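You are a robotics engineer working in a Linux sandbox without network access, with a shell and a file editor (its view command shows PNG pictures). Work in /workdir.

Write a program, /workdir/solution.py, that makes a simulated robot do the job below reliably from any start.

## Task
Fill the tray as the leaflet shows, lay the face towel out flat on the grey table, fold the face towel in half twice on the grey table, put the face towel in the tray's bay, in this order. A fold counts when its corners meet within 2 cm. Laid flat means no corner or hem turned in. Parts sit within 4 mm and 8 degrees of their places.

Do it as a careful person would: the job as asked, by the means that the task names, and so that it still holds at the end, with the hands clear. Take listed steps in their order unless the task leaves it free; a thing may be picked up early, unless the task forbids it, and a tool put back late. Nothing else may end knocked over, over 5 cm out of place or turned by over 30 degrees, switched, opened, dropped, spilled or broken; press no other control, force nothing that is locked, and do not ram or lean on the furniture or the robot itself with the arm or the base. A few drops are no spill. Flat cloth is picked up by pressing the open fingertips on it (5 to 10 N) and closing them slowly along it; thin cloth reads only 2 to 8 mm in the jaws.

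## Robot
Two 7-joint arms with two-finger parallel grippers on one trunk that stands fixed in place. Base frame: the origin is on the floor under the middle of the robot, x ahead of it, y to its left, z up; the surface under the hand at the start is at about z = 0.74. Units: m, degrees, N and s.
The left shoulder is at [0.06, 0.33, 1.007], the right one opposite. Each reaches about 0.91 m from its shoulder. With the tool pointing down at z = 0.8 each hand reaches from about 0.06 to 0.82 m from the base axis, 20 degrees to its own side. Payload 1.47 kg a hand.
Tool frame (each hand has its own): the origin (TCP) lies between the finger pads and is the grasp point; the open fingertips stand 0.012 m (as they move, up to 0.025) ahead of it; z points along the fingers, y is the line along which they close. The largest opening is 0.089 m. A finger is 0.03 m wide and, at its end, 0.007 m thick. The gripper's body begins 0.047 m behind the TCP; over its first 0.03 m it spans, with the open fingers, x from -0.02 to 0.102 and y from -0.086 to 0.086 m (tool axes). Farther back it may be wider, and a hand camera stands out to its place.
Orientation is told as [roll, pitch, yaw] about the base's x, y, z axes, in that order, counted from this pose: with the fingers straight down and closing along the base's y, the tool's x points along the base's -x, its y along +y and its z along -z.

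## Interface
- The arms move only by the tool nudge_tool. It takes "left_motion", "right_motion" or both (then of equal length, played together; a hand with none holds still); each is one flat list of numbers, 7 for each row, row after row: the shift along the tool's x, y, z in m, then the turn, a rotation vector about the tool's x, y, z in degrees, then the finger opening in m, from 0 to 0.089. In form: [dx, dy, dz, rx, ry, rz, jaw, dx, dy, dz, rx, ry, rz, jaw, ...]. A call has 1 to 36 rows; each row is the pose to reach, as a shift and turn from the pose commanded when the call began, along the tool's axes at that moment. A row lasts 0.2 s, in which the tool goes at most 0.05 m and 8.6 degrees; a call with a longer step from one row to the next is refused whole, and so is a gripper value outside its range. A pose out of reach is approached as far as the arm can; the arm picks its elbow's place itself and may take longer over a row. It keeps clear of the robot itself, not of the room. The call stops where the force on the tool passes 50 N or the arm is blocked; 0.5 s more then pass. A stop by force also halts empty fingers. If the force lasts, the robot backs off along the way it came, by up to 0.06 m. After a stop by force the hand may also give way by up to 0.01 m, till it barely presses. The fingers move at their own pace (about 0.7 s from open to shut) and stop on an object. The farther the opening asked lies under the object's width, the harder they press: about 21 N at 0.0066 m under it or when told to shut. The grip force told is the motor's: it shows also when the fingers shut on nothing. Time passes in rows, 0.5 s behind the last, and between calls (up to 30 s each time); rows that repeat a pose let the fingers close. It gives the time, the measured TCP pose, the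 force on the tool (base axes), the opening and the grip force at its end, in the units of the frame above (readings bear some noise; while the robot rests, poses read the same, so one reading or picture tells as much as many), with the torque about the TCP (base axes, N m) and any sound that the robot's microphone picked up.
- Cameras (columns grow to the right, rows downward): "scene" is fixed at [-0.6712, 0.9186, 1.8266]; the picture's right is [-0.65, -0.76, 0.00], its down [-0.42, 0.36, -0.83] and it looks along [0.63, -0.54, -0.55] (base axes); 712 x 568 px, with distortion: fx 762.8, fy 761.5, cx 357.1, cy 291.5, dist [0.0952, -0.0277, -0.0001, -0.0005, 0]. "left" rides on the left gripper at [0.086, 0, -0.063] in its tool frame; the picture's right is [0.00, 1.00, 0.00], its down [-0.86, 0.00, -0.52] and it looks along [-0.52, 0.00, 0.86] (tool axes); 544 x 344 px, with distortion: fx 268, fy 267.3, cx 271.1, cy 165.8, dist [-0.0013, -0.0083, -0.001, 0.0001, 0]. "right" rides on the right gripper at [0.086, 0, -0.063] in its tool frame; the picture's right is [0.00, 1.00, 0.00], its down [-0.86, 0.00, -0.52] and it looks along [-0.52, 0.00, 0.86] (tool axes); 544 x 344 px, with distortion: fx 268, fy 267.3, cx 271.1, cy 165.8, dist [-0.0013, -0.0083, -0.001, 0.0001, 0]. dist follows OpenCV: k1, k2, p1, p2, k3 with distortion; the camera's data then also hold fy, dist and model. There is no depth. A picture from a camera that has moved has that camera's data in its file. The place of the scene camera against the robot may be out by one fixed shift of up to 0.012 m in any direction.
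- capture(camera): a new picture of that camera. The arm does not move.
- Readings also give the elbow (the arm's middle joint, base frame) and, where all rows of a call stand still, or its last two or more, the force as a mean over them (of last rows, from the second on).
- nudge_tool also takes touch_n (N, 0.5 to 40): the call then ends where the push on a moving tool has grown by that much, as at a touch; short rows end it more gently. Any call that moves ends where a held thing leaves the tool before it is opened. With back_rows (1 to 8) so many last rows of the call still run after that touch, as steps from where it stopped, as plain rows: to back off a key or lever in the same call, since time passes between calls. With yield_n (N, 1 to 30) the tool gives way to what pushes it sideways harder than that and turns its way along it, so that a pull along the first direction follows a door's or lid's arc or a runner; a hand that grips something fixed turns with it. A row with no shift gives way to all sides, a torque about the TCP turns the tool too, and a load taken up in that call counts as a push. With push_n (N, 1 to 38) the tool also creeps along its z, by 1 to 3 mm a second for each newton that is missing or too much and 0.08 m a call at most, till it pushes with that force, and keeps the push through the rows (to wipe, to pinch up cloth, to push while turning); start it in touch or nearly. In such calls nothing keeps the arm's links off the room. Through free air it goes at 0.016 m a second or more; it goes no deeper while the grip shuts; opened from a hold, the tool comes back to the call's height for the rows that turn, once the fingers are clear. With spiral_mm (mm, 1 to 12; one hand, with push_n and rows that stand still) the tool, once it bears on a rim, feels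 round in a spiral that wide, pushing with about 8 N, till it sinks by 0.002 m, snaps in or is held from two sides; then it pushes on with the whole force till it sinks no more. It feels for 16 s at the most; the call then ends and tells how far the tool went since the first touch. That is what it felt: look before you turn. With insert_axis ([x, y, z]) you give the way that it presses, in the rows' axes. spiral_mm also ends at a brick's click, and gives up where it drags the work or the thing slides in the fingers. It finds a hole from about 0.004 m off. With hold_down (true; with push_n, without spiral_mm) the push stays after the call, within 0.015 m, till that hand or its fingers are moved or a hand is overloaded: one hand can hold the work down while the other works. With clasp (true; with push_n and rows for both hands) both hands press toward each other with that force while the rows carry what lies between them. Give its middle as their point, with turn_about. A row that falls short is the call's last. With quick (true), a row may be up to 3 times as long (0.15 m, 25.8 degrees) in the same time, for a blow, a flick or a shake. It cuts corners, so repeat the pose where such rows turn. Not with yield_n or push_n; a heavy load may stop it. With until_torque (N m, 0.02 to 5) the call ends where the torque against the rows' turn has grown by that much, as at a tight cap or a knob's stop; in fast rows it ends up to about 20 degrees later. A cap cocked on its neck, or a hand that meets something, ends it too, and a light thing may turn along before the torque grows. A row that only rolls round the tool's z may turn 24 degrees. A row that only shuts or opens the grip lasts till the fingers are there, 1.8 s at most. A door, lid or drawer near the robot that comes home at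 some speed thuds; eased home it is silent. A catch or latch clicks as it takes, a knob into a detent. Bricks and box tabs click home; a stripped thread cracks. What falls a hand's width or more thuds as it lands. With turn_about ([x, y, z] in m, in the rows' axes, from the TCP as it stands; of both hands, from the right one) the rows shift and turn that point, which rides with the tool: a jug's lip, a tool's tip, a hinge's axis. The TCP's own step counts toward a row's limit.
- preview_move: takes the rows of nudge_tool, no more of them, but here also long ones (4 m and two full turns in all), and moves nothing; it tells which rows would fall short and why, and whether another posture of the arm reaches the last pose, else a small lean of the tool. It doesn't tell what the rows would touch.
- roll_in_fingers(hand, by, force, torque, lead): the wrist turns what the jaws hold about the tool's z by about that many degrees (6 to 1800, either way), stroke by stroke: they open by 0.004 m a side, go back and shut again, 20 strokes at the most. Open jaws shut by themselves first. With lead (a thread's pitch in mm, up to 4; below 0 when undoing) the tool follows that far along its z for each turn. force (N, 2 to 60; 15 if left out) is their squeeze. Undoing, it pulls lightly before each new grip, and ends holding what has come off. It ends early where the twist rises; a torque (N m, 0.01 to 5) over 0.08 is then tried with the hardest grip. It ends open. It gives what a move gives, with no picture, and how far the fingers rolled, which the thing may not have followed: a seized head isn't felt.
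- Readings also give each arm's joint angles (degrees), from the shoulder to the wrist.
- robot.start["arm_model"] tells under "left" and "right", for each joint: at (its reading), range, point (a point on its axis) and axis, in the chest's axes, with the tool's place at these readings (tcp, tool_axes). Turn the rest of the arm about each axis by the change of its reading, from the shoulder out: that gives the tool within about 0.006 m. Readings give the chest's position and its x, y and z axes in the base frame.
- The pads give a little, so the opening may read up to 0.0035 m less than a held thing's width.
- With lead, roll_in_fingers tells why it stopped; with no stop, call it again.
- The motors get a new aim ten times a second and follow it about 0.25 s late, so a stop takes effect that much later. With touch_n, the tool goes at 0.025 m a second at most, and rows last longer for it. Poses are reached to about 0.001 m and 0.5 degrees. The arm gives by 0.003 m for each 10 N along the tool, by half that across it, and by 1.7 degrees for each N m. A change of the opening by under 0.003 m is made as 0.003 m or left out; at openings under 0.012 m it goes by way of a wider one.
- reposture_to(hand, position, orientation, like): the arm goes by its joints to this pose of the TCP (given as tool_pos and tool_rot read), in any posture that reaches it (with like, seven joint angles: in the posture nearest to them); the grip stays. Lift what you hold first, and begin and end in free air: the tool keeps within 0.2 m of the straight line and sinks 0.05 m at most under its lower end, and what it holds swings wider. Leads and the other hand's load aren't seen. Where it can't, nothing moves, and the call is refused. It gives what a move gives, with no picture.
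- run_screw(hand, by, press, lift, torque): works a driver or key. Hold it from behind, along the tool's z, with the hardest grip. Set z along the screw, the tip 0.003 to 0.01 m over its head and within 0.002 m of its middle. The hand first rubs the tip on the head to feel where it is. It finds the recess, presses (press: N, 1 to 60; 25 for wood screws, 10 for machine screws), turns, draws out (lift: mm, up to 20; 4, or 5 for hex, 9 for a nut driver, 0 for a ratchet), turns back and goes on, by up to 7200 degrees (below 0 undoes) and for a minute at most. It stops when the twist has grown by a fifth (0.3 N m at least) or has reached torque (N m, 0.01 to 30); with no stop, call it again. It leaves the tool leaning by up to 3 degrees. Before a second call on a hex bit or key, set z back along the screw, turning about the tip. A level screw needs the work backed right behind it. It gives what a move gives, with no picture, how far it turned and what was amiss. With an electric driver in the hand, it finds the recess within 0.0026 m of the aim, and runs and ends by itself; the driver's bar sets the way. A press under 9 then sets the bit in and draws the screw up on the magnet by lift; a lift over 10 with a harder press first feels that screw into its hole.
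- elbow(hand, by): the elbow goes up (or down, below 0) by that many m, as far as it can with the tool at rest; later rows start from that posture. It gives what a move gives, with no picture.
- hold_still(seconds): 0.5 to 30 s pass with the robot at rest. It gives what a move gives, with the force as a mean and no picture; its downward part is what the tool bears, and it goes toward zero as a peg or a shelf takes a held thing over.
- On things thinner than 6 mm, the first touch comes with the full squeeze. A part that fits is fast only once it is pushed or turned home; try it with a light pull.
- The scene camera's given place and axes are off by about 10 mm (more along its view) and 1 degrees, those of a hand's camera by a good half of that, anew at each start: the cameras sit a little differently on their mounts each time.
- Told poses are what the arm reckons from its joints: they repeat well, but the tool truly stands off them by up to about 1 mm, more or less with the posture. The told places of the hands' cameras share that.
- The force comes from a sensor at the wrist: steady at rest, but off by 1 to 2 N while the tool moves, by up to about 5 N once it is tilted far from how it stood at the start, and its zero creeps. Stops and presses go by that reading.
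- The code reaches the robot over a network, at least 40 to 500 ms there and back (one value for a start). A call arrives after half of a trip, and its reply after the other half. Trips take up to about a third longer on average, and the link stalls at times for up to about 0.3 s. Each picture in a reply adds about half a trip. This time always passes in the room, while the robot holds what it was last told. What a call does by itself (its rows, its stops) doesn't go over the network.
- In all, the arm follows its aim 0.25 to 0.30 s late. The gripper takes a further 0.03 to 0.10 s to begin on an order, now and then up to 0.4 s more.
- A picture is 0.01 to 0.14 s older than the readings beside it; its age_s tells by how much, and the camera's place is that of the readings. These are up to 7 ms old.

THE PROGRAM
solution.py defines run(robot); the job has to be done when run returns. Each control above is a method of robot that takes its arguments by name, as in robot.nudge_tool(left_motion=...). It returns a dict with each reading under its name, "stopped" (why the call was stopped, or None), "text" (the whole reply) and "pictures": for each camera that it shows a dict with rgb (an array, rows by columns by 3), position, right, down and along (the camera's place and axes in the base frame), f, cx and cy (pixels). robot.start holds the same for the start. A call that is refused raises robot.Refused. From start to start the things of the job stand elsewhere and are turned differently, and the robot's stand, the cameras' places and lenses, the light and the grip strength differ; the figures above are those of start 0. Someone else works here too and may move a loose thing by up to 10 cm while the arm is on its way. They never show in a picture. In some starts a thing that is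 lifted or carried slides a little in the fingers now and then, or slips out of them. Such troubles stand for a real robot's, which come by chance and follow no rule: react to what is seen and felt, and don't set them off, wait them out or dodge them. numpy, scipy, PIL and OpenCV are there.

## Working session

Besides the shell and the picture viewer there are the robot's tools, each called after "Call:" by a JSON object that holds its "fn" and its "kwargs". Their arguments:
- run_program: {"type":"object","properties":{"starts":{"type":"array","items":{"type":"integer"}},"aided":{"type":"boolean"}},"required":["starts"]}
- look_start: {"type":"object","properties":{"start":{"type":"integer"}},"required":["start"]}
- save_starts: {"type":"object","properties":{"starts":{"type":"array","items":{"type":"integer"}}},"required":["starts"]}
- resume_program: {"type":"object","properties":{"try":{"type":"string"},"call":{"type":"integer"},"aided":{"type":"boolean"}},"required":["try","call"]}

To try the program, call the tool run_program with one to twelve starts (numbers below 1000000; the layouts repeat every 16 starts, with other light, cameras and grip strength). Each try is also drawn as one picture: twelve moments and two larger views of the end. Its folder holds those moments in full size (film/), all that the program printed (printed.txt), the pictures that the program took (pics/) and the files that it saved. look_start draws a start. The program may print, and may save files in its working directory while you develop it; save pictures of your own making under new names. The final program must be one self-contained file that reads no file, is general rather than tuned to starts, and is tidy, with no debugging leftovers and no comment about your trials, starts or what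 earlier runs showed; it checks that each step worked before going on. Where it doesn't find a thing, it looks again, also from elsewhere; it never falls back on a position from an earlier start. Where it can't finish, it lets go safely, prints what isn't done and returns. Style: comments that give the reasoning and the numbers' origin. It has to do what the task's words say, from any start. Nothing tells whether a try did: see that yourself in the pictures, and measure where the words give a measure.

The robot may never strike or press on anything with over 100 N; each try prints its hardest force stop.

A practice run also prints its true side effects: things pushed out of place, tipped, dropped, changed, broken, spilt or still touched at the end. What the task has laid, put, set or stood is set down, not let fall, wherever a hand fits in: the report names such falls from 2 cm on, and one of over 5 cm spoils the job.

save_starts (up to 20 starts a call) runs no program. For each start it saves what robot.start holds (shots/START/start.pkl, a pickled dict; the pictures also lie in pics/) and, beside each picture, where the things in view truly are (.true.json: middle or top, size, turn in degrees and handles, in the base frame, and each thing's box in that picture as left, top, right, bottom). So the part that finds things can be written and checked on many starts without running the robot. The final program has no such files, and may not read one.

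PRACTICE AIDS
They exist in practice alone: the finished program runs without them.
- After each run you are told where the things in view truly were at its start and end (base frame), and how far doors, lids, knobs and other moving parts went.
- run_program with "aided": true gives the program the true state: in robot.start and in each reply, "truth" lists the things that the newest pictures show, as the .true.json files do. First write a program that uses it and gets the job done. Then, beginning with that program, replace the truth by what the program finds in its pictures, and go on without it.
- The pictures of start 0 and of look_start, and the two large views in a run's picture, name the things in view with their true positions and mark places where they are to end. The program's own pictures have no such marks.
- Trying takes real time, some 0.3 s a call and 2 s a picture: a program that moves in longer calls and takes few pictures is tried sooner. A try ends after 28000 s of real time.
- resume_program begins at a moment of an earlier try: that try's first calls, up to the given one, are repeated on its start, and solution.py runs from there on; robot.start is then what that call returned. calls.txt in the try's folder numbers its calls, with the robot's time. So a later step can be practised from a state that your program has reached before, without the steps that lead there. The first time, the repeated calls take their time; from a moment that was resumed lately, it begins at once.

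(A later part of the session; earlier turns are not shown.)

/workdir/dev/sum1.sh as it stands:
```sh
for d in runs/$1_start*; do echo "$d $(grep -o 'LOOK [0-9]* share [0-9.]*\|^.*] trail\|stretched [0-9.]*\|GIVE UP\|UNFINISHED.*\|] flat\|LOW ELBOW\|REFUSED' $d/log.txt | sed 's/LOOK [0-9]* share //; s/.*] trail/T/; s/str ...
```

Call:
{"fn": "run_program", "kwargs": {"starts": [210,224,243,263,273,294,313,324,351,366,380,389], "aided": true}}

```text
start 210: the program ran to its end; ended at 437 s after 184 calls; force stops 0; side effects: none; picture: runs/030_start210/film.png
truly, at the start (base frame, m): small soap dish middle [0.514, -0.401, 0.751], turned 129.0 degrees; bath foam bottle middle [0.452, -0.537, 0.782], turned -12.0 degrees; lip balm stick middle [0.512, -0.47, 0.771], turned 152.0 degrees; body oil bottle middle [0.387, -0.453, 0.776], turned 102.0 degrees; foot soak jar middle [0.742, -0.279, 0.766], turned -107.0 degrees; round guest soap middle [0.381, -0.379, 0.751], turned -74.0 degrees; face towel middle [0.498, 0.092, 0.761], its own corners [[0.476, 0.124, 0.743], [0.392, 0.055, 0.743], [0.601, -0.023, 0.743], [0.494, 0.173, 0.786]], 35% lying open; grey table top [0.67, 0.009, 0.74], turned 90.0 degrees; tray's bay top [0.461, -0.216, 0.746], turned 90.0 degrees; guest tray middle [0.495, -0.216, 0.751], turned -90.0 degrees
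truly, at the end (base frame, m): small soap dish middle [0.514, -0.401, 0.751], turned 129.0 degrees; bath foam bottle middle [0.452, -0.537, 0.782], turned -12.0 degrees; lip balm stick middle [0.512, -0.47, 0.771], turned 152.0 degrees; body oil bottle middle [0.387, -0.453, 0.776], turned 102.0 degrees; foot soak jar middle [0.742, -0.279, 0.766], turned -107.0 degrees; round guest soap middle [0.381, -0.379, 0.751], turned -74.0 degrees; face towel middle [0.462, -0.198, 0.758], its own corners [[0.535, -0.129, 0.755], [0.539, -0.125, 0.761], [0.535, -0.155, 0.767], [0.534, -0.124, 0.749]], 27% lying open; grey table top [0.67, 0.009, 0.74], turned 90.0 degrees; tray's bay top [0.461, -0.216, 0.746], turned 90.0 degrees; guest tray middle [0.495, -0.216, 0.751], turned -90.0 degrees; leaflet middle [0.803, 0.013, 0.873], turned -96.0 degrees

start 224: the program ran to its end; ended at 366 s after 136 calls; force stops 0; side effects: none; picture: runs/030_start224/film.png
truly, at the start (base frame, m): small soap dish middle [0.271, -0.368, 0.751], turned 2.0 degrees; bath foam bottle middle [0.435, -0.279, 0.782], turned 3.0 degrees; lip balm stick middle [0.355, -0.342, 0.771], turned -43.0 degrees; body oil bottle middle [0.233, -0.275, 0.776], turned 54.0 degrees; foot soak jar middle [0.532, -0.431, 0.766], turned -95.0 degrees; round guest soap middle [0.541, -0.295, 0.751], turned -22.0 degrees; face towel middle [0.396, 0.225, 0.757], its own corners [[0.352, 0.264, 0.743], [0.299, 0.169, 0.743], [0.554, 0.208, 0.743], [0.37, 0.334, 0.751]], 40% lying open; grey table top [0.57, 0.109, 0.74], turned 90.0 degrees; tray's bay top [0.361, -0.117, 0.746], turned 90.0 degrees; leaflet middle [0.727, 0.175, 0.873], turned -86.0 degrees; guest tray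 middle [0.395, -0.117, 0.751], turned -90.0 degrees
truly, at the end (base frame, m): small soap dish middle [0.271, -0.368, 0.751], turned 2.0 degrees; bath foam bottle middle [0.435, -0.279, 0.782], turned 3.0 degrees; lip balm stick middle [0.355, -0.342, 0.771], turned -43.0 degrees; body oil bottle middle [0.233, -0.275, 0.776], turned 54.0 degrees; foot soak jar middle [0.532, -0.431, 0.766], turned -95.0 degrees; round guest soap middle [0.541, -0.295, 0.751], turned -22.0 degrees; face towel middle [0.388, 0.211, 0.744], its own corners [[0.306, 0.368, 0.753], [0.533, 0.351, 0.743], [0.519, 0.055, 0.743], [0.315, 0.078, 0.749]], 86% lying open; grey table top [0.57, 0.109, 0.74], turned 90.0 degrees; tray's bay top [0.361, -0.117, 0.746], turned 90.0 degrees; guest tray middle [0.395, -0.117, 0.751], turned -90.0 degrees

start 243: the program ran to its end; ended at 386 s after 168 calls; force stops 0; side effects: none; picture: runs/030_start243/film.png
truly, at the start (base frame, m): small soap dish middle [0.587, -0.301, 0.751], turned -178.0 degrees; bath foam bottle middle [0.421, -0.366, 0.782], turned -103.0 degrees; lip balm stick middle [0.506, -0.355, 0.771], turned -40.0 degrees; body oil bottle middle [0.549, -0.449, 0.776], turned -22.0 degrees; foot soak jar middle [0.459, -0.302, 0.766], turned -82.0 degrees; round guest soap middle [0.642, -0.393, 0.751], turned 115.0 degrees; face towel middle [0.582, 0.253, 0.758], its own corners [[0.542, 0.292, 0.743], [0.472, 0.217, 0.743], [0.719, 0.157, 0.743], [0.587, 0.359, 0.747]], 43% lying open; grey table top [0.67, 0.109, 0.74], turned 90.0 degrees; tray's bay top [0.461, -0.116, 0.746], turned 90.0 degrees; guest tray middle [0.495, -0.116, 0.751], turned -90.0 degrees
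truly, at the end (base frame, m): small soap dish middle [0.587, -0.301, 0.751], turned -178.0 degrees; bath foam bottle middle [0.421, -0.366, 0.782], turned -103.0 degrees; lip balm stick middle [0.506, -0.355, 0.771], turned -40.0 degrees; body oil bottle middle [0.549, -0.449, 0.776], turned -22.0 degrees; foot soak jar middle [0.459, -0.302, 0.766], turned -82.0 degrees; round guest soap middle [0.642, -0.393, 0.751], turned 115.0 degrees; face towel middle [0.459, -0.102, 0.758], its own corners [[0.536, -0.027, 0.749], [0.536, -0.024, 0.756], [0.537, -0.043, 0.763], [0.517, -0.053, 0.77]], 28% lying open; tray's bay top [0.461, -0.116, 0.746], turned 90.0 degrees; guest tray middle [0.495, -0.116, 0.751], turned -90.0 degrees; leaflet middle [0.858, 0.014, 0.873], turned -85.0 degrees

start 263: the program ran to its end; ended at 372 s after 134 calls; force stops 0; side effects: none; picture: runs/030_start263/film.png
truly, at the start (base frame, m): small soap dish middle [0.424, -0.503, 0.751], turned -169.0 degrees; bath foam bottle middle [0.48, -0.323, 0.782], turned -130.0 degrees; lip balm stick middle [0.423, -0.39, 0.771], turned -169.0 degrees; body oil bottle middle [0.723, -0.313, 0.776], turned -108.0 degrees; foot soak jar middle [0.69, -0.395, 0.766], turned 2.0 degrees; round guest soap middle [0.596, -0.454, 0.751], turned 25.0 degrees; face towel middle [0.612, 0.215, 0.758], its own corners [[0.515, 0.24, 0.743], [0.516, 0.151, 0.743], [0.772, 0.202, 0.743], [0.574, 0.317, 0.748]], 38% lying open; grey table top [0.72, 0.059, 0.74], turned 90.0 degrees; tray's bay top [0.511, -0.166, 0.746], turned 90.0 degrees; guest tray middle [0.545, -0.166, 0.751], turned -90.0 degrees
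truly, at the end (base frame, m): small soap dish middle [0.424, -0.503, 0.751], turned -169.0 degrees; bath foam bottle middle [0.48, -0.323, 0.782], turned -130.0 degrees; lip balm stick middle [0.423, -0.39, 0.771], turned -169.0 degrees; body oil bottle middle [0.723, -0.313, 0.776], turned -108.0 degrees; foot soak jar middle [0.69, -0.395, 0.766], turned 2.0 degrees; round guest soap middle [0.596, -0.454, 0.751], turned 25.0 degrees; face towel middle [0.557, 0.17, 0.743], its own corners [[0.413, 0.018, 0.745], [0.404, 0.309, 0.743], [0.7, 0.327, 0.744], [0.708, 0.029, 0.743]], 100% lying open; grey table top [0.72, 0.059, 0.74], turned 90.0 degrees; tray's bay top [0.511, -0.166, 0.746], turned 90.0 degrees; guest tray middle [0.545, -0.166, 0.751], turned -90.0 degrees

start 273: the program ran to its end; ended at 361 s after 126 calls; force stops 0; side effects: gt towel is still touched; picture: runs/030_start273/film.png
truly, at the start (base frame, m): small soap dish middle [0.73, -0.233, 0.751], turned 151.0 degrees; bath foam bottle middle [0.642, -0.333, 0.782], turned -134.0 degrees; lip balm stick middle [0.431, -0.399, 0.771], turned -15.0 degrees; body oil bottle middle [0.346, -0.281, 0.776], turned -133.0 degrees; foot soak jar middle [0.454, -0.317, 0.766], turned -40.0 degrees; round guest soap middle [0.371, -0.397, 0.751], turned 55.0 degrees; face towel middle [0.505, 0.151, 0.761], its own corners [[0.49, 0.205, 0.743], [0.401, 0.146, 0.743], [0.629, 0.029, 0.753], [0.518, 0.242, 0.783]], 31% lying open; grey table top [0.62, 0.108, 0.74], turned 90.0 degrees; tray's bay top [0.411, -0.117, 0.746], turned 90.0 degrees; guest tray middle [0.445, -0.117, 0.751], turned -90.0 degrees; leaflet middle [0.806, 0.139, 0.873], turned -97.0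 degrees
truly, at the end (base frame, m): small soap dish middle [0.73, -0.233, 0.751], turned 151.0 degrees; bath foam bottle middle [0.642, -0.333, 0.782], turned -134.0 degrees; lip balm stick middle [0.431, -0.399, 0.771], turned -15.0 degrees; body oil bottle middle [0.346, -0.281, 0.776], turned -133.0 degrees; foot soak jar middle [0.454, -0.317, 0.766], turned -40.0 degrees; round guest soap middle [0.371, -0.397, 0.751], turned 55.0 degrees; face towel middle [0.549, 0.188, 0.747], its own corners [[0.613, 0.043, 0.75], [0.598, 0.066, 0.744], [0.626, 0.321, 0.75], [0.647, 0.323, 0.743]], 53% lying open; grey table top [0.62, 0.108, 0.74], turned 90.0 degrees; tray's bay top [0.411, -0.117, 0.746], turned 90.0 degrees; guest tray middle [0.445, -0.117, 0.751], turned -90.0 degrees; leaflet middle [0.806, 0.139, 0.873], turned -97.0 degrees

start 294: the program ran to its end; ended at 458 s after 175 calls; force stops 0; side effects: none; picture: runs/030_start294/film.png
truly, at the start (base frame, m): small soap dish middle [0.75, -0.361, 0.751], turned -162.0 degrees; bath foam bottle middle [0.88, -0.253, 0.782], turned 1.0 degrees; lip balm stick middle [0.53, -0.309, 0.771], turned -5.0 degrees; body oil bottle middle [0.587, -0.323, 0.776], turned -175.0 degrees; foot soak jar middle [0.646, -0.356, 0.766], turned 121.0 degrees; round guest soap middle [0.709, -0.251, 0.751], turned 60.0 degrees; face towel middle [0.633, 0.264, 0.757], its own corners [[0.599, 0.331, 0.743], [0.51, 0.251, 0.743], [0.748, 0.189, 0.743], [0.751, 0.354, 0.745]], 41% lying open; grey table top [0.77, 0.159, 0.74], turned 90.0 degrees; tray's bay top [0.561, -0.066, 0.746], turned 90.0 degrees; guest tray middle [0.595, -0.066, 0.751], turned -90.0 degrees
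truly, at the end (base frame, m): small soap dish middle [0.75, -0.361, 0.751], turned -162.0 degrees; bath foam bottle middle [0.88, -0.253, 0.782], turned 1.0 degrees; lip balm stick middle [0.53, -0.309, 0.771], turned -5.0 degrees; body oil bottle middle [0.587, -0.323, 0.776], turned -175.0 degrees; foot soak jar middle [0.646, -0.356, 0.766], turned 121.0 degrees; round guest soap middle [0.709, -0.251, 0.751], turned 60.0 degrees; face towel middle [0.553, -0.051, 0.758], its own corners [[0.628, -0.013, 0.771], [0.632, 0.031, 0.75], [0.619, 0.033, 0.757], [0.63, -0.002, 0.758]], 29% lying open; grey table top [0.77, 0.159, 0.74], turned 90.0 degrees; tray's bay top [0.561, -0.066, 0.746], turned 90.0 degrees; guest tray middle [0.595, -0.066, 0.751], turned -90.0 degrees; leaflet middle [0.9, 0.139, 0.873], turned -89.0 degrees

start 313: the program ran to its end; ended at 372 s after 121 calls; force stops 0; side effects: none; picture: runs/030_start313/film.png
truly, at the start (base frame, m): small soap dish middle [0.433, -0.368, 0.751], turned -77.0 degrees; bath foam bottle middle [0.602, -0.513, 0.782], turned -50.0 degrees; lip balm stick middle [0.594, -0.439, 0.771], turned -164.0 degrees; body oil bottle middle [0.72, -0.326, 0.776], turned -107.0 degrees; foot soak jar middle [0.854, -0.282, 0.766], turned 84.0 degrees; round guest soap middle [0.81, -0.409, 0.751], turned -161.0 degrees; face towel middle [0.631, 0.222, 0.758], its own corners [[0.612, 0.272, 0.743], [0.517, 0.215, 0.743], [0.751, 0.135, 0.753], [0.672, 0.331, 0.747]], 38% lying open; grey table top [0.72, 0.059, 0.74], turned 90.0 degrees; tray's bay top [0.511, -0.166, 0.746], turned 90.0 degrees; guest tray middle [0.545, -0.166, 0.751], turned -90.0 degrees
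truly, at the end (base frame, m): small soap dish middle [0.433, -0.368, 0.751], turned -77.0 degrees; bath foam bottle middle [0.602, -0.513, 0.782], turned -50.0 degrees; lip balm stick middle [0.594, -0.439, 0.771], turned -164.0 degrees; body oil bottle middle [0.72, -0.326, 0.776], turned -107.0 degrees; foot soak jar middle [0.854, -0.282, 0.766], turned 84.0 degrees; round guest soap middle [0.81, -0.409, 0.751], turned -161.0 degrees; face towel middle [0.493, 0.228, 0.749], its own corners [[0.432, 0.031, 0.745], [0.561, 0.276, 0.756], [0.486, 0.431, 0.747], [0.641, 0.182, 0.743]], 54% lying open; grey table top [0.72, 0.059, 0.74], turned 90.0 degrees; tray's bay top [0.511, -0.166, 0.746], turned 90.0 degrees; guest tray middle [0.545, -0.166, 0.751], turned -90.0 degrees; leaflet middle [0.888, 0.007, 0.873], turned -73.0 degrees

start 324: the program ran to its end; ended at 313 s after 140 calls; force stops 0; side effects: none; picture: runs/030_start324/film.png
truly, at the start (base frame, m): small soap dish middle [0.347, -0.463, 0.751], turned -158.0 degrees; bath foam bottle middle [0.471, -0.324, 0.782], turned 50.0 degrees; lip balm stick middle [0.635, -0.459, 0.771], turned -105.0 degrees; body oil bottle middle [0.744, -0.302, 0.776], turned 115.0 degrees; foot soak jar middle [0.396, -0.385, 0.766], turned -176.0 degrees; round guest soap middle [0.582, -0.417, 0.751], turned 75.0 degrees; face towel middle [0.489, 0.143, 0.758], its own corners [[0.453, 0.208, 0.743], [0.371, 0.123, 0.743], [0.61, 0.029, 0.743], [0.518, 0.266, 0.745]], 43% lying open; grey table top [0.62, 0.058, 0.74], turned 90.0 degrees; tray's bay top [0.411, -0.167, 0.746], turned 90.0 degrees; guest tray middle [0.445, -0.167, 0.751], turned -90.0 degrees; leaflet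 middle [0.783, 0.049, 0.873], turned -94.0 degrees
truly, at the end (base frame, m): small soap dish middle [0.347, -0.463, 0.751], turned -158.0 degrees; bath foam bottle middle [0.471, -0.324, 0.782], turned 50.0 degrees; lip balm stick middle [0.635, -0.459, 0.771], turned -105.0 degrees; body oil bottle middle [0.744, -0.302, 0.776], turned 115.0 degrees; foot soak jar middle [0.396, -0.385, 0.766], turned -176.0 degrees; round guest soap middle [0.582, -0.417, 0.751], turned 75.0 degrees; face towel middle [0.423, -0.179, 0.76], its own corners [[0.458, -0.192, 0.753], [0.365, -0.1, 0.763], [0.35, -0.103, 0.756], [0.339, -0.11, 0.752]], 28% lying open; grey table top [0.62, 0.058, 0.74], turned 90.0 degrees; tray's bay top [0.411, -0.167, 0.746], turned 90.0 degrees; guest tray middle [0.445, -0.167, 0.751], turned -90.0 degrees; leaflet middle [0.783, 0.049, 0.873], turned -94.0 degrees

start 351: the program ran to its end; ended at 415 s after 162 calls; force stops 0; side effects: none; picture: runs/030_start351/film.png
truly, at the start (base frame, m): small soap dish middle [0.478, -0.232, 0.751], turned -169.0 degrees; bath foam bottle middle [0.737, -0.329, 0.782], turned 107.0 degrees; lip balm stick middle [0.7, -0.274, 0.771], turned -161.0 degrees; body oil bottle middle [0.734, -0.127, 0.776], turned 38.0 degrees; foot soak jar middle [0.697, -0.428, 0.766], turned -167.0 degrees; round guest soap middle [0.54, -0.308, 0.751], turned -91.0 degrees; face towel middle [0.601, 0.304, 0.758], its own corners [[0.56, 0.377, 0.743], [0.485, 0.288, 0.743], [0.735, 0.198, 0.743], [0.623, 0.429, 0.744]], 42% lying open; grey table top [0.72, 0.159, 0.74], turned 90.0 degrees; tray's bay top [0.511, -0.066, 0.746], turned 90.0 degrees; ball roller middle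 [0.52, -1.005, 0.758], turned -90.0 degrees
truly, at the end (base frame, m): small soap dish middle [0.478, -0.232, 0.751], turned -169.0 degrees; bath foam bottle middle [0.737, -0.329, 0.782], turned 107.0 degrees; lip balm stick middle [0.7, -0.274, 0.771], turned -161.0 degrees; body oil bottle middle [0.734, -0.127, 0.776], turned 38.0 degrees; foot soak jar middle [0.697, -0.428, 0.766], turned -167.0 degrees; round guest soap middle [0.54, -0.308, 0.751], turned -91.0 degrees; face towel middle [0.501, -0.053, 0.759], its own corners [[0.577, 0.019, 0.749], [0.562, 0.026, 0.757], [0.576, 0.004, 0.755], [0.584, 0.001, 0.763]], 27% lying open; grey table top [0.72, 0.159, 0.74], turned 90.0 degrees; tray's bay top [0.511, -0.066, 0.746], turned 90.0 degrees; guest tray middle [0.545, -0.066, 0.751], turned -90.0 degrees

start 366: the program ran to its end; ended at 323 s after 133 calls; force stops 0; side effects: none; picture: runs/030_start366/film.png
truly, at the start (base frame, m): small soap dish middle [0.513, -0.412, 0.751], turned 6.0 degrees; bath foam bottle middle [0.419, -0.378, 0.782], turned -71.0 degrees; lip balm stick middle [0.78, -0.339, 0.771], turned -55.0 degrees; body oil bottle middle [0.438, -0.324, 0.776], turned 159.0 degrees; foot soak jar middle [0.412, -0.434, 0.766], turned -180.0 degrees; round guest soap middle [0.663, -0.281, 0.751], turned 115.0 degrees; face towel middle [0.491, 0.204, 0.76], its own corners [[0.464, 0.231, 0.743], [0.383, 0.168, 0.743], [0.622, 0.105, 0.743], [0.488, 0.297, 0.754]], 42% lying open; grey table top [0.62, 0.059, 0.74], turned 90.0 degrees; tray's bay top [0.411, -0.167, 0.746], turned 90.0 degrees; guest tray middle [0.445, -0.166, 0.751], turned -90.0 degrees; leaflet middle [0.75, 0.045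, 0.873], turned -92.0 degrees
truly, at the end (base frame, m): small soap dish middle [0.513, -0.412, 0.751], turned 6.0 degrees; bath foam bottle middle [0.419, -0.378, 0.782], turned -71.0 degrees; lip balm stick middle [0.78, -0.339, 0.771], turned -55.0 degrees; body oil bottle middle [0.438, -0.324, 0.776], turned 159.0 degrees; foot soak jar middle [0.412, -0.434, 0.766], turned -180.0 degrees; round guest soap middle [0.663, -0.281, 0.751], turned 115.0 degrees; face towel middle [0.407, -0.155, 0.759], its own corners [[0.48, -0.082, 0.75], [0.462, -0.096, 0.768], [0.481, -0.095, 0.762], [0.478, -0.076, 0.764]], 26% lying open; grey table top [0.62, 0.059, 0.74], turned 90.0 degrees; tray's bay top [0.411, -0.167, 0.746], turned 90.0 degrees; guest tray middle [0.445, -0.167, 0.751], turned -90.0 degrees; leaflet middle [0.75, 0.045, 0.873], turned -92.0 degrees

start 380: the program ran to its end; ended at 487 s after 203 calls; force stops 0; side effects: none; picture: runs/030_start380/film.png
truly, at the start (base frame, m): small soap dish middle [0.449, -0.489, 0.751], turned -14.0 degrees; bath foam bottle middle [0.477, -0.58, 0.782], turned 180.0 degrees; lip balm stick middle [0.389, -0.558, 0.771], turned 37.0 degrees; body oil bottle middle [0.37, -0.476, 0.776], turned 45.0 degrees; foot soak jar middle [0.682, -0.385, 0.766], turned -78.0 degrees; round guest soap middle [0.62, -0.423, 0.751], turned 89.0 degrees; face towel middle [0.507, 0.048, 0.759], its own corners [[0.474, 0.109, 0.743], [0.386, 0.036, 0.743], [0.632, -0.03, 0.743], [0.571, 0.157, 0.745]], 38% lying open; grey table top [0.62, -0.041, 0.74], turned 90.0 degrees; tray's bay top [0.411, -0.267, 0.746], turned 90.0 degrees; guest tray middle [0.445, -0.266, 0.751], turned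 -90.0 degrees
truly, at the end (base frame, m): small soap dish middle [0.449, -0.489, 0.751], turned -14.0 degrees; bath foam bottle middle [0.477, -0.58, 0.782], turned 180.0 degrees; lip balm stick middle [0.389, -0.558, 0.771], turned 37.0 degrees; body oil bottle middle [0.37, -0.476, 0.776], turned 45.0 degrees; foot soak jar middle [0.682, -0.385, 0.766], turned -78.0 degrees; round guest soap middle [0.62, -0.423, 0.751], turned 89.0 degrees; face towel middle [0.422, -0.276, 0.76], its own corners [[0.34, -0.205, 0.749], [0.465, -0.294, 0.754], [0.358, -0.197, 0.762], [0.345, -0.202, 0.753]], 28% lying open; grey table top [0.62, -0.041, 0.74], turned 90.0 degrees; tray's bay top [0.411, -0.267, 0.746], turned 90.0 degrees; guest tray middle [0.445, -0.266, 0.751], turned -90.0 degrees; leaflet middle [0.788, -0.074, 0.873], turned -81.0 degrees

start 389: the program ran to its end; ended at 437 s after 181 calls; force stops 0; side effects: none; picture: runs/030_start389/film.png
truly, at the start (base frame, m): small soap dish middle [0.572, -0.426, 0.751], turned 164.0 degrees; bath foam bottle middle [0.472, -0.332, 0.782], turned 48.0 degrees; lip balm stick middle [0.327, -0.393, 0.771], turned -20.0 degrees; body oil bottle middle [0.333, -0.324, 0.776], turned 46.0 degrees; foot soak jar middle [0.409, -0.408, 0.766], turned -118.0 degrees; round guest soap middle [0.687, -0.378, 0.751], turned -31.0 degrees; face towel middle [0.446, 0.145, 0.759], its own corners [[0.426, 0.199, 0.743], [0.335, 0.137, 0.743], [0.584, 0.068, 0.743], [0.45, 0.254, 0.752]], 40% lying open; grey table top [0.62, 0.059, 0.74], turned 90.0 degrees; tray's bay top [0.411, -0.167, 0.746], turned 90.0 degrees; guest tray middle [0.445, -0.166, 0.751], turned -90.0 degrees
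truly, at the end (base frame, m): small soap dish middle [0.572, -0.426, 0.751], turned 164.0 degrees; bath foam bottle middle [0.472, -0.332, 0.782], turned 48.0 degrees; lip balm stick middle [0.327, -0.393, 0.771], turned -20.0 degrees; body oil bottle middle [0.333, -0.324, 0.776], turned 46.0 degrees; foot soak jar middle [0.409, -0.408, 0.766], turned -118.0 degrees; round guest soap middle [0.687, -0.378, 0.751], turned -31.0 degrees; face towel middle [0.411, -0.151, 0.758], its own corners [[0.485, -0.08, 0.749], [0.492, -0.112, 0.772], [0.483, -0.081, 0.763], [0.483, -0.084, 0.756]], 28% lying open; grey table top [0.62, 0.059, 0.74], turned 90.0 degrees; tray's bay top [0.411, -0.167, 0.746], turned 90.0 degrees; guest tray middle [0.445, -0.166, 0.751], turned -90.0 degrees; leaflet middle [0.775, 0.016, 0.873], turned -78.0 degrees
```

```bash
cd /workdir; sh dev/sum1.sh 030; for d in runs/030_*; do echo == $d; sed -n '/CYCLE/,$p' $d/log.txt | grep -v "UNWIND\|unwound\|LOOK" | sed 's/^\[[0-9]* [0-9]*s\] *//; s/CYCLE.*} {/{/' | cut -c1-130; done
```

```text
runs/030_start210 0.34 T 0.45 S0.404 0.56 S0.278 0.90 S0.27 1.00 0.52 0.28  [184 437s
runs/030_start224 0.39 T 0.30 S0.263 0.89 S0.272 0.90 S0.28 0.85 S0.277 0.90 S0.283 UNFINISHED time cap  [136 366s
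runs/030_start243 0.42 T 0.53 S0.291 0.87 S0.285 1.01 0.53 0.28 0.29  [168 386s
runs/030_start263 0.37 T 0.31 GIVE UP 0.31 S0.344 0.70 T 0.52 S0.358 0.77 S0.27 UNFINISHED time cap  [134 372s
runs/030_start273 0.29 T 0.52 S0.301 0.76 S0.288 1.01 0.55  [126 361s
runs/030_start294 0.41 T 0.45 S0.419 0.55 S0.285 0.92 S0.28 1.01 0.53 0.30  [175 457s
runs/030_start313 0.37 T 0.46 S0.418 0.50 S0.418 0.49 T 0.35 S0.348 UNFINISHED time cap  [121 372s
runs/030_start324 0.42 T 0.43 S0.288 1.01 0.52 0.28 0.29  [140 313s
runs/030_start351 0.40 T 0.43 S0.419 0.55 S0.286 1.00 0.53 0.28 0.29  [162 414s
runs/030_start366 0.41 T 0.40 S0.272 1.00 0.53 0.27 0.28  [133 322s
runs/030_start380 0.37 T 0.35 S0.405 0.38 S0.235 0.75 S0.268 1.00 S0.282 1.01 0.52 0.27 0.29  [203 487s
runs/030_start389 0.38 T 0.36 GIVE UP 0.48 S0.325 0.67 S0.275 1.00 0.52 0.28 0.29  [181 436s
== runs/030_start210
{'T': 1, 'rolling': 0, 'depth': 0.042, 'high': 0.055, 'lean': 12}
pinch left touch 0.0025 end 0.0025 w 0.0029 corner0 [1.0, 15.0, 9.0]
pinch right touch 0.0034 end 0.0036 w 0.0043 corner1 [-2.0, -7.0, -2.0]
F1 try 0 arc 0 drag [[0, 0], [0, 0], [0, 0], [4, 15]] hem-hand [24, 35]
F1 try 1 arc 1 drag [[-2, -2], [-2, -2], [-2, -2], [0, 6]] hem-hand [20, 26]
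F1 try 2 arc 2 drag [[-2, -1], [-2, -1], [-2, -1], [-1, 2]] hem-hand [19, 22]
end1 R [-23, 17, 11] L [-18, 0, 22]
landed 15 28 hem 18 23
FOLD1 R [5, 9, 15] L [-2, 4, 7]
pinch left touch 0.0058 end 0.0060 w 0.0060 corner2 [30.0, -10.0, -1.0]
F2 try 0 arc 0 drag [[0], [0], [0], [9]] hem-hand [34]
F2 try 1 arc 1 drag [[0], [0], [0], [11]] hem-hand [36]
F2 try 2 arc 2 drag [[0], [0], [0], [1]] hem-hand [27]
F2 try 3 arc 3 drag [[0], [0], [0], [-4]] hem-hand [23]
landed L4 9 L3 30 L1 25
FOLD2 L2 [0, 0, 6] L3 [2, 5, 13] L4 [-10, -15, 18] max 23
pinch left touch 0.0081 end 0.0116 w 0.0115 corner2 [78.0, 94.0, 9.0]
pinched L2 [-1, 0, 6] L3 [2, 5, 13] L4 [-10, -15, 18] max 23
before wall L2 [-1, 0, 6] L3 [3, 4, 13] L4 [-12, -15, 18] max 24
in bay L2 [1, -6, 6] L3 [5, -2, 12] L4 [0, -32, 19] max 32
STOW L2 [0, -5, 6] L3 [5, -2, 12] L4 [-3, -31, 18] max 31
== runs/030_start224
== runs/030_start243
{'T': 1, 'rolling': 1, 'depth': 0.04, 'high': 0.055, 'lean': 35}
pinch left touch 0.0030 end 0.0032 w 0.0049 corner1 [-1.0, 13.0, 12.0]
pinch right touch 0.0028 end 0.0026 w 0.0040 corner2 [-1.0, -7.0, 0.0]
F1 try 0 arc 0 drag [[0, 0], [0, 0], [0, 0], [8, 8]] hem-hand [29, 28]
F1 try 1 arc 1 drag [[-2, -1], [-2, -1], [-2, -1], [3, 2]] hem-hand [23, 22]
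F1 try 2 arc 2 drag [[-2, -1], [-2, -1], [-2, -1], [-2, -5]] hem-hand [19, 15]
end1 R [-15, 14, 12] L [-19, -1, 24]
landed 19 30 hem 19 16
FOLD1 R [15, 11, 15] L [0, 4, 10]
pinch left touch 0.0062 end 0.0049 w 0.0085 corner3 [18.0, -3.0, -2.0]
F2 try 0 arc 2 drag [[0], [0], [0], [0]] hem-hand [26]
F2 try 1 arc 3 drag [[-1], [-1], [-1], [-2]] hem-hand [24]
F2 try 2 arc 0 drag [[-1], [-1], [-1], [20]] hem-hand [45]
F2 try 3 arc 1 drag [[0], [0], [0], [0]] hem-hand [26]
landed L4 13 L3 22 L1 26
FOLD2 L2 [1, 4, 5] L3 [2, -4, 16] L4 [-17, -13, 22] max 24
rolling touch 0 pitch 0 [0.1, -0.2, 2.1]
rolled [0.3, -1.2, 2.6] 0.0137
gripped 0.0108 [-0.3, -0.6, 3.8]
pinched L2 [1, 4, 5] L3 [2, -4, 15] L4 [-18, -14, 22] max 26
pinched L2 [1, 4, 5] L3 [2, -4, 15] L4 [-18, -14, 22] max 26
before wall L2 [2, 4, 5] L3 [0, -10, 14] L4 [-21, -18, 22] max 31
in bay L2 [0, 3, 8] L3 [0, -17, 15] L4 [-22, -27, 21] max 37
TEXT left hand out of reach, approached as far as the arm can: row 5 (row 5: the arm is stretched; short by 0.012 m and 0.0 degree
TEXT left hand out of reach, approached as far as the arm can: row 1 (row 1: the arm is stretched; short by 0.012 m and 0.0 degree
TEXT left hand out of reach, approached as far as the arm can: row 1 (row 1: the arm is stretched; short by 0.024 m and 0.0 degree
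STOW L2 [0, 3, 7] L3 [0, -16, 14] L4 [-21, -24, 21] max 34
== runs/030_start263
== runs/030_start273
{'T': 2, 'depth': 0.042}
pinch left touch 0.0031 end 0.0036 w 0.0028 corner2 [-1.0, 11.0, 12.0]
pinch right touch 0.0032 end 0.0034 w 0.0037 corner1 [-3.0, -7.0, 16.0]
F1 try 0 arc 1 drag [[0, 0], [0, 0], [0, 0], [4, 5]] hem-hand [24, 25]
F1 try 1 arc 2 drag [[-1, 0], [-1, 0], [-1, 0], [0, 2]] hem-hand [21, 22]
F1 try 2 arc 0 drag [[0, 0], [0, 0], [0, 0], [15, 16]] hem-hand [35, 36]
end1 R [-35, 15, 23] L [-36, 1, 24]
landed 15 19 hem 35 34
FOLD1 R [-14, 12, 0] L [-21, -2, 7]
pinch left touch 0.0169 end 0.0060 w 0.0000 corner1 [17.0, -5.0, -2.0]
FAIL2
== runs/030_start294
{'T': 1, 'rolling': 1, 'depth': 0.04, 'high': 0.055, 'lean': 35}
pinch left touch 0.0027 end 0.0033 w 0.0032 corner2 [-0.0, 14.0, 12.0]
pinch right touch 0.0034 end 0.0029 w 0.0043 corner3 [-1.0, -4.0, 3.0]
F1 try 0 arc 1 drag [[0, 0], [0, 0], [0, 0], [4, 3]] hem-hand [24, 23]
F1 try 1 arc 2 drag [[0, 0], [0, 0], [0, 0], [2, 1]] hem-hand [22, 20]
F1 try 2 arc 0 drag [[0, 0], [0, 0], [0, 0], [11, 10]] hem-hand [31, 29]
end1 R [-30, 17, 13] L [-31, -1, 24]
landed 16 30 hem 31 31
FOLD1 R [-1, 12, 16] L [-15, 4, 7]
pinch left touch 0.0054 end 0.0059 w 0.0073 corner0 [27.0, -11.0, 13.0]
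F2 try 0 arc 1 drag [[1], [1], [1], [6]] hem-hand [32]
F2 try 1 arc 2 drag [[1], [1], [1], [5]] hem-hand [30]
F2 try 2 arc 3 drag [[1], [1], [1], [1]] hem-hand [27]
F2 try 3 arc 0 drag [[1], [1], [1], [27]] hem-hand [54]
landed L4 15 L3 28 L1 54
FOLD2 L2 [-15, 3, 7] L3 [0, -26, 8] L4 [-1, -39, 28] max 44
rolling touch 0 pitch 0 [0.3, -0.9, 2.2]
rolled [-0.4, -1.6, 3.6] 0.0135
gripped 0.0111 [-0.3, -0.8, 3.8]
pinched L2 [-15, 3, 7] L3 [1, -26, 8] L4 [-1, -40, 27] max 45
pinched L2 [-15, 3, 7] L3 [1, -26, 8] L4 [-1, -40, 27] max 45
before wall L2 [-14, 7, 7] L3 [-7, -25, 9] L4 [-13, -33, 21] max 40
in bay L2 [-13, 2, 7] L3 [-3, -33, 8] L4 [-5, -44, 22] max 46
TEXT left hand out of reach, approached as far as the arm can: row 5 (row 5: the arm is stretched; short by 0.012 m and 0.0 degree
TEXT left hand out of reach, approached as far as the arm can: row 2 (row 2: the arm is stretched; short by 0.024 m and 0.0 degree
STOW L2 [-13, 2, 7] L3 [-1, -33, 8] L4 [-3, -44, 21] max 46
== runs/030_start313
== runs/030_start324
{'T': 2, 'depth': 0.042}
pinch left touch 0.0027 end 0.0035 w 0.0040 corner3 [0.0, 19.0, -1.0]
pinch right touch 0.0041 end 0.0057 w 0.0048 corner2 [-2.0, -2.0, -5.0]
F1 try 0 arc 2 drag [[2, 0], [2, 0], [2, 0], [-9, -8]] hem-hand [12, 11]
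F1 try 1 arc 0 drag [[0, 0], [0, 0], [0, 0], [11, 14]] hem-hand [31, 35]
F1 try 2 arc 1 drag [[0, -1], [0, -1], [0, -1], [1, 4]] hem-hand [20, 23]
end1 R [-25, 20, 6] L [-22, 5, 10]
landed 20 28 hem 20 22
FOLD1 R [6, 11, 11] L [0, 5, 14]
pinch left touch 0.0058 end 0.0070 w 0.0064 corner1 [28.0, -11.0, 11.0]
F2 try 0 arc 3 drag [[0], [0], [0], [-3]] hem-hand [23]
F2 try 1 arc 0 drag [[1], [1], [1], [3]] hem-hand [29]
F2 try 2 arc 1 drag [[0], [0], [0], [1]] hem-hand [27]
F2 try 3 arc 2 drag [[0], [0], [0], [3]] hem-hand [29]
landed L4 10 L3 21 L1 29
FOLD2 L2 [1, 3, 10] L3 [3, -8, 13] L4 [4, -19, 20] max 22
rolling touch 0 pitch 0 [0.4, 0.7, 2.6]
rolled [-1.4, 1.8, 4.1] 0.012
gripped 0.0072 [-2.3, 1.0, 5.2]
pinched L2 [8, 8, 13] L3 [13, 0, 14] L4 [18, -3, 18] max 18
hang L2 [-20, -4, 185] L3 [-12, 1, 185] L4 [-3, 9, 186] max 21
in bay L2 [69, 107, 21] L3 [75, 100, 22] L4 [84, 92, 24] max 127
STOW L2 [80, 120, -1] L3 [87, 109, 3] L4 [90, 94, 10] max 144
== runs/030_start351
{'T': 1, 'rolling': 1, 'depth': 0.04, 'high': 0.055, 'lean': 35}
pinch left touch 0.0031 end 0.0031 w 0.0039 corner1 [-0.0, 17.0, 12.0]
pinch right touch 0.0032 end 0.0033 w 0.0036 corner2 [-1.0, -6.0, 11.0]
F1 try 0 arc 2 drag [[3, -1], [3, -1], [3, -1], [4, -5]] hem-hand [24, 16]
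F1 try 1 arc 0 drag [[1, 0], [1, 0], [1, 0], [11, 6]] hem-hand [31, 24]
F1 try 2 arc 1 drag [[1, -1], [1, -1], [1, -1], [7, 0]] hem-hand [28, 19]
end1 R [-22, 12, 14] L [-27, 4, 25]
landed 13 15 hem 27 23
FOLD1 R [-7, 14, 8] L [-13, 5, 10]
pinch left touch 0.0064 end 0.0061 w 0.0067 corner2 [29.0, 3.0, 18.0]
F2 try 0 arc 0 drag [[0], [0], [0], [25]] hem-hand [50]
F2 try 1 arc 1 drag [[0], [0], [0], [20]] hem-hand [46]
F2 try 2 arc 2 drag [[1], [1], [2], [5]] hem-hand [31]
F2 try 3 arc 3 drag [[3], [5], [5], [5]] hem-hand [31]
TEXT left hand out of reach, approached as far as the arm can: row 11 (row 11: the arm is stretched; short by 0.011 m and 0.0 degr
landed L4 21 L3 22 L1 31
FOLD2 L2 [-13, 5, 8] L3 [-1, -9, 6] L4 [8, -11, 25] max 26
rolling touch 0 pitch 0 [-0.2, 0.0, 1.4]
rolled [0.1, -1.1, 3.2] 0.012
gripped 0.0104 [0.2, -0.3, 4.1]
pinched L2 [-13, 5, 7] L3 [-1, -9, 6] L4 [7, -14, 24] max 27
pinched L2 [-13, 5, 7] L3 [-1, -9, 6] L4 [7, -14, 24] max 27
before wall L2 [-13, 7, 7] L3 [-1, -11, 6] L4 [4, -13, 16] max 26
in bay L2 [-14, 6, 8] L3 [-1, -16, 7] L4 [7, -18, 14] max 31
TEXT left hand out of reach, approached as far as the arm can: row 3 (row 3: the arm is stretched; short by 0.003 m and 0.0 degree
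TEXT left hand out of reach, approached as far as the arm can: row 2 (row 2: the arm is stretched; short by 0.031 m and 0.0 degree
STOW L2 [-14, 8, 8] L3 [-2, -15, 6] L4 [5, -19, 14] max 33
== runs/030_start366
{'T': 1, 'rolling': 0, 'depth': 0.042, 'high': 0.055, 'lean': 12}
pinch left touch 0.0029 end 0.0037 w 0.0036 corner3 [-1.0, 10.0, -1.0]
pinch right touch 0.0028 end 0.0029 w 0.0045 corner2 [-2.0, 0.0, 16.0]
F1 try 0 arc 0 drag [[0, 0], [0, 0], [0, 0], [17, 10]] hem-hand [37, 30]
F1 try 1 arc 1 drag [[0, -2], [0, -2], [0, -2], [4, 0]] hem-hand [24, 20]
F1 try 2 arc 2 drag [[0, -1], [0, -1], [0, -1], [-1, -5]] hem-hand [18, 15]
end1 R [-16, 21, 29] L [-19, -3, 10]
landed 19 32 hem 20 16
FOLD1 R [15, 14, -2] L [-1, 3, 19]
pinch left touch 0.0061 end 0.0073 w 0.0067 corner1 [17.0, -3.0, 8.0]
F2 try 0 arc 1 drag [[0], [0], [0], [3]] hem-hand [29]
F2 try 1 arc 2 drag [[0], [0], [0], [2]] hem-hand [28]
F2 try 2 arc 3 drag [[-1], [-1], [-1], [-1]] hem-hand [25]
F2 try 3 arc 0 drag [[0], [0], [0], [5]] hem-hand [31]
landed L4 18 L3 17 L1 31
FOLD2 L2 [0, 4, 15] L3 [2, -14, 12] L4 [-13, -14, 18] max 22
pinch left touch 0.0084 end 0.0125 w 0.0112 corner1 [54.0, 102.0, 9.0]
pinched L2 [0, 4, 14] L3 [3, -14, 12] L4 [-14, -14, 18] max 22
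before wall L2 [1, 5, 14] L3 [0, -13, 12] L4 [-18, -10, 18] max 24
in bay L2 [-2, 5, 15] L3 [1, -13, 13] L4 [-19, -15, 18] max 26
STOW L2 [-2, 6, 14] L3 [1, -13, 12] L4 [-18, -14, 18] max 25
== runs/030_start380
{'T': 2, 'depth': 0.042}
pinch left touch 0.0025 end 0.0030 w 0.0063 corner0 [0.0, 12.0, 13.0]
pinch right touch 0.0031 end 0.0034 w 0.0067 corner3 [-0.0, -13.0, 13.0]
F1 try 0 arc 0 drag [[0, 0], [0, 0], [0, 0], [16, 12]] hem-hand [36, 33]
F1 try 1 arc 1 drag [[0, 0], [0, 0], [0, 0], [7, 4]] hem-hand [27, 24]
F1 try 2 arc 2 drag [[0, 0], [0, 0], [0, 0], [1, -2]] hem-hand [20, 18]
end1 R [-19, 9, 24] L [-20, -1, 23]
landed 18 20 hem 20 18
FOLD1 R [2, 7, 9] L [-2, 1, 9]
pinch left touch 0.0061 end 0.0049 w 0.0084 corner2 [34.0, -13.0, 1.0]
F2 try 0 arc 2 drag [[0], [0], [0], [3]] hem-hand [29]
F2 try 1 arc 3 drag [[0], [0], [0], [1]] hem-hand [26]
F2 try 2 arc 0 drag [[0], [0], [0], [16]] hem-hand [41]
F2 try 3 arc 1 drag [[-2], [-2], [-2], [-1]] hem-hand [25]
landed L4 12 L3 26 L1 25
FOLD2 L2 [-1, 2, 8] L3 [-1, 1, 14] L4 [1, -13, 25] max 15
rolling touch 0 pitch 0 [0.8, 0.5, 2.4]
rolled [1.4, 0.8, 3.4] 0.0128
gripped 0.0088 [0.6, 0.1, 4.1]
pinched L2 [0, 3, 6] L3 [4, 5, 10] L4 [12, -1, 20] max 12
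hang L2 [-21, -4, 160] L3 [-18, 1, 163] L4 [-11, 10, 172] max 21
in bay L2 [72, 108, 10] L3 [77, 106, 12] L4 [86, 101, 24] max 132
STOW L2 [90, 124, -5] L3 [93, 119, -1] L4 [98, 106, 8] max 153
== runs/030_start389
{'T': 1, 'rolling': 1, 'depth': 0.04, 'high': 0.055, 'lean': 35}
pinch left touch 0.0079 end 0.0077 w 0.0065 corner3 [-1.0, -1.0, 2.0]
pinch right touch 0.0034 end 0.0037 w 0.0072 corner2 [-1.0, -14.0, 12.0]
F1 try 0 arc 0 drag [[0, 0], [0, 0], [0, 0], [16, 14]] hem-hand [36, 33]
F1 try 1 arc 1 drag [[0, -1], [0, -1], [0, -1], [6, 4]] hem-hand [27, 24]
F1 try 2 arc 2 drag [[-1, -1], [-1, -1], [-1, -1], [-1, -1]] hem-hand [19, 19]
end1 R [-19, 7, 25] L [-19, -15, 14]
landed 17 18 hem 20 18
FOLD1 R [0, 4, 8] L [-3, -5, 9]
pinch left touch 0.0061 end 0.0060 w 0.0068 corner1 [28.0, -15.0, 7.0]
F2 try 0 arc 3 drag [[0], [0], [0], [0]] hem-hand [26]
F2 try 1 arc 0 drag [[0], [0], [0], [6]] hem-hand [32]
F2 try 2 arc 1 drag [[0], [0], [0], [3]] hem-hand [28]
F2 try 3 arc 2 drag [[-2], [-2], [-2], [-1]] hem-hand [25]
landed L4 8 L3 28 L1 25
FOLD2 L2 [-2, -4, 7] L3 [-2, 3, 13] L4 [3, -17, 24] max 20
rolling touch 0 pitch 0 [-0.2, -0.8, 2.0]
rolled [0.5, -1.1, 1.6] 0.0133
gripped 0.0091 [0.1, -1.2, 1.8]
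pinched L2 [-2, -3, 7] L3 [-2, 3, 13] L4 [5, -20, 24] max 24
pinched L2 [-2, -3, 7] L3 [-2, 3, 13] L4 [5, -20, 24] max 24
before wall L2 [-3, -3, 7] L3 [-2, 3, 13] L4 [2, -25, 23] max 28
in bay L2 [-2, -4, 7] L3 [-2, -1, 14] L4 [6, -32, 23] max 32
TEXT left hand out of reach, approached as far as the arm can: row 6 (row 6: the arm is stretched; short by 0.012 m and 0.0 degree
TEXT left hand out of reach, approached as far as the arm can: row 2 (row 2: the arm is stretched; short by 0.03 m and 0.0 degrees
STOW L2 [-2, -4, 7] L3 [-2, -1, 14] L4 [6, -32, 23] max 32
```

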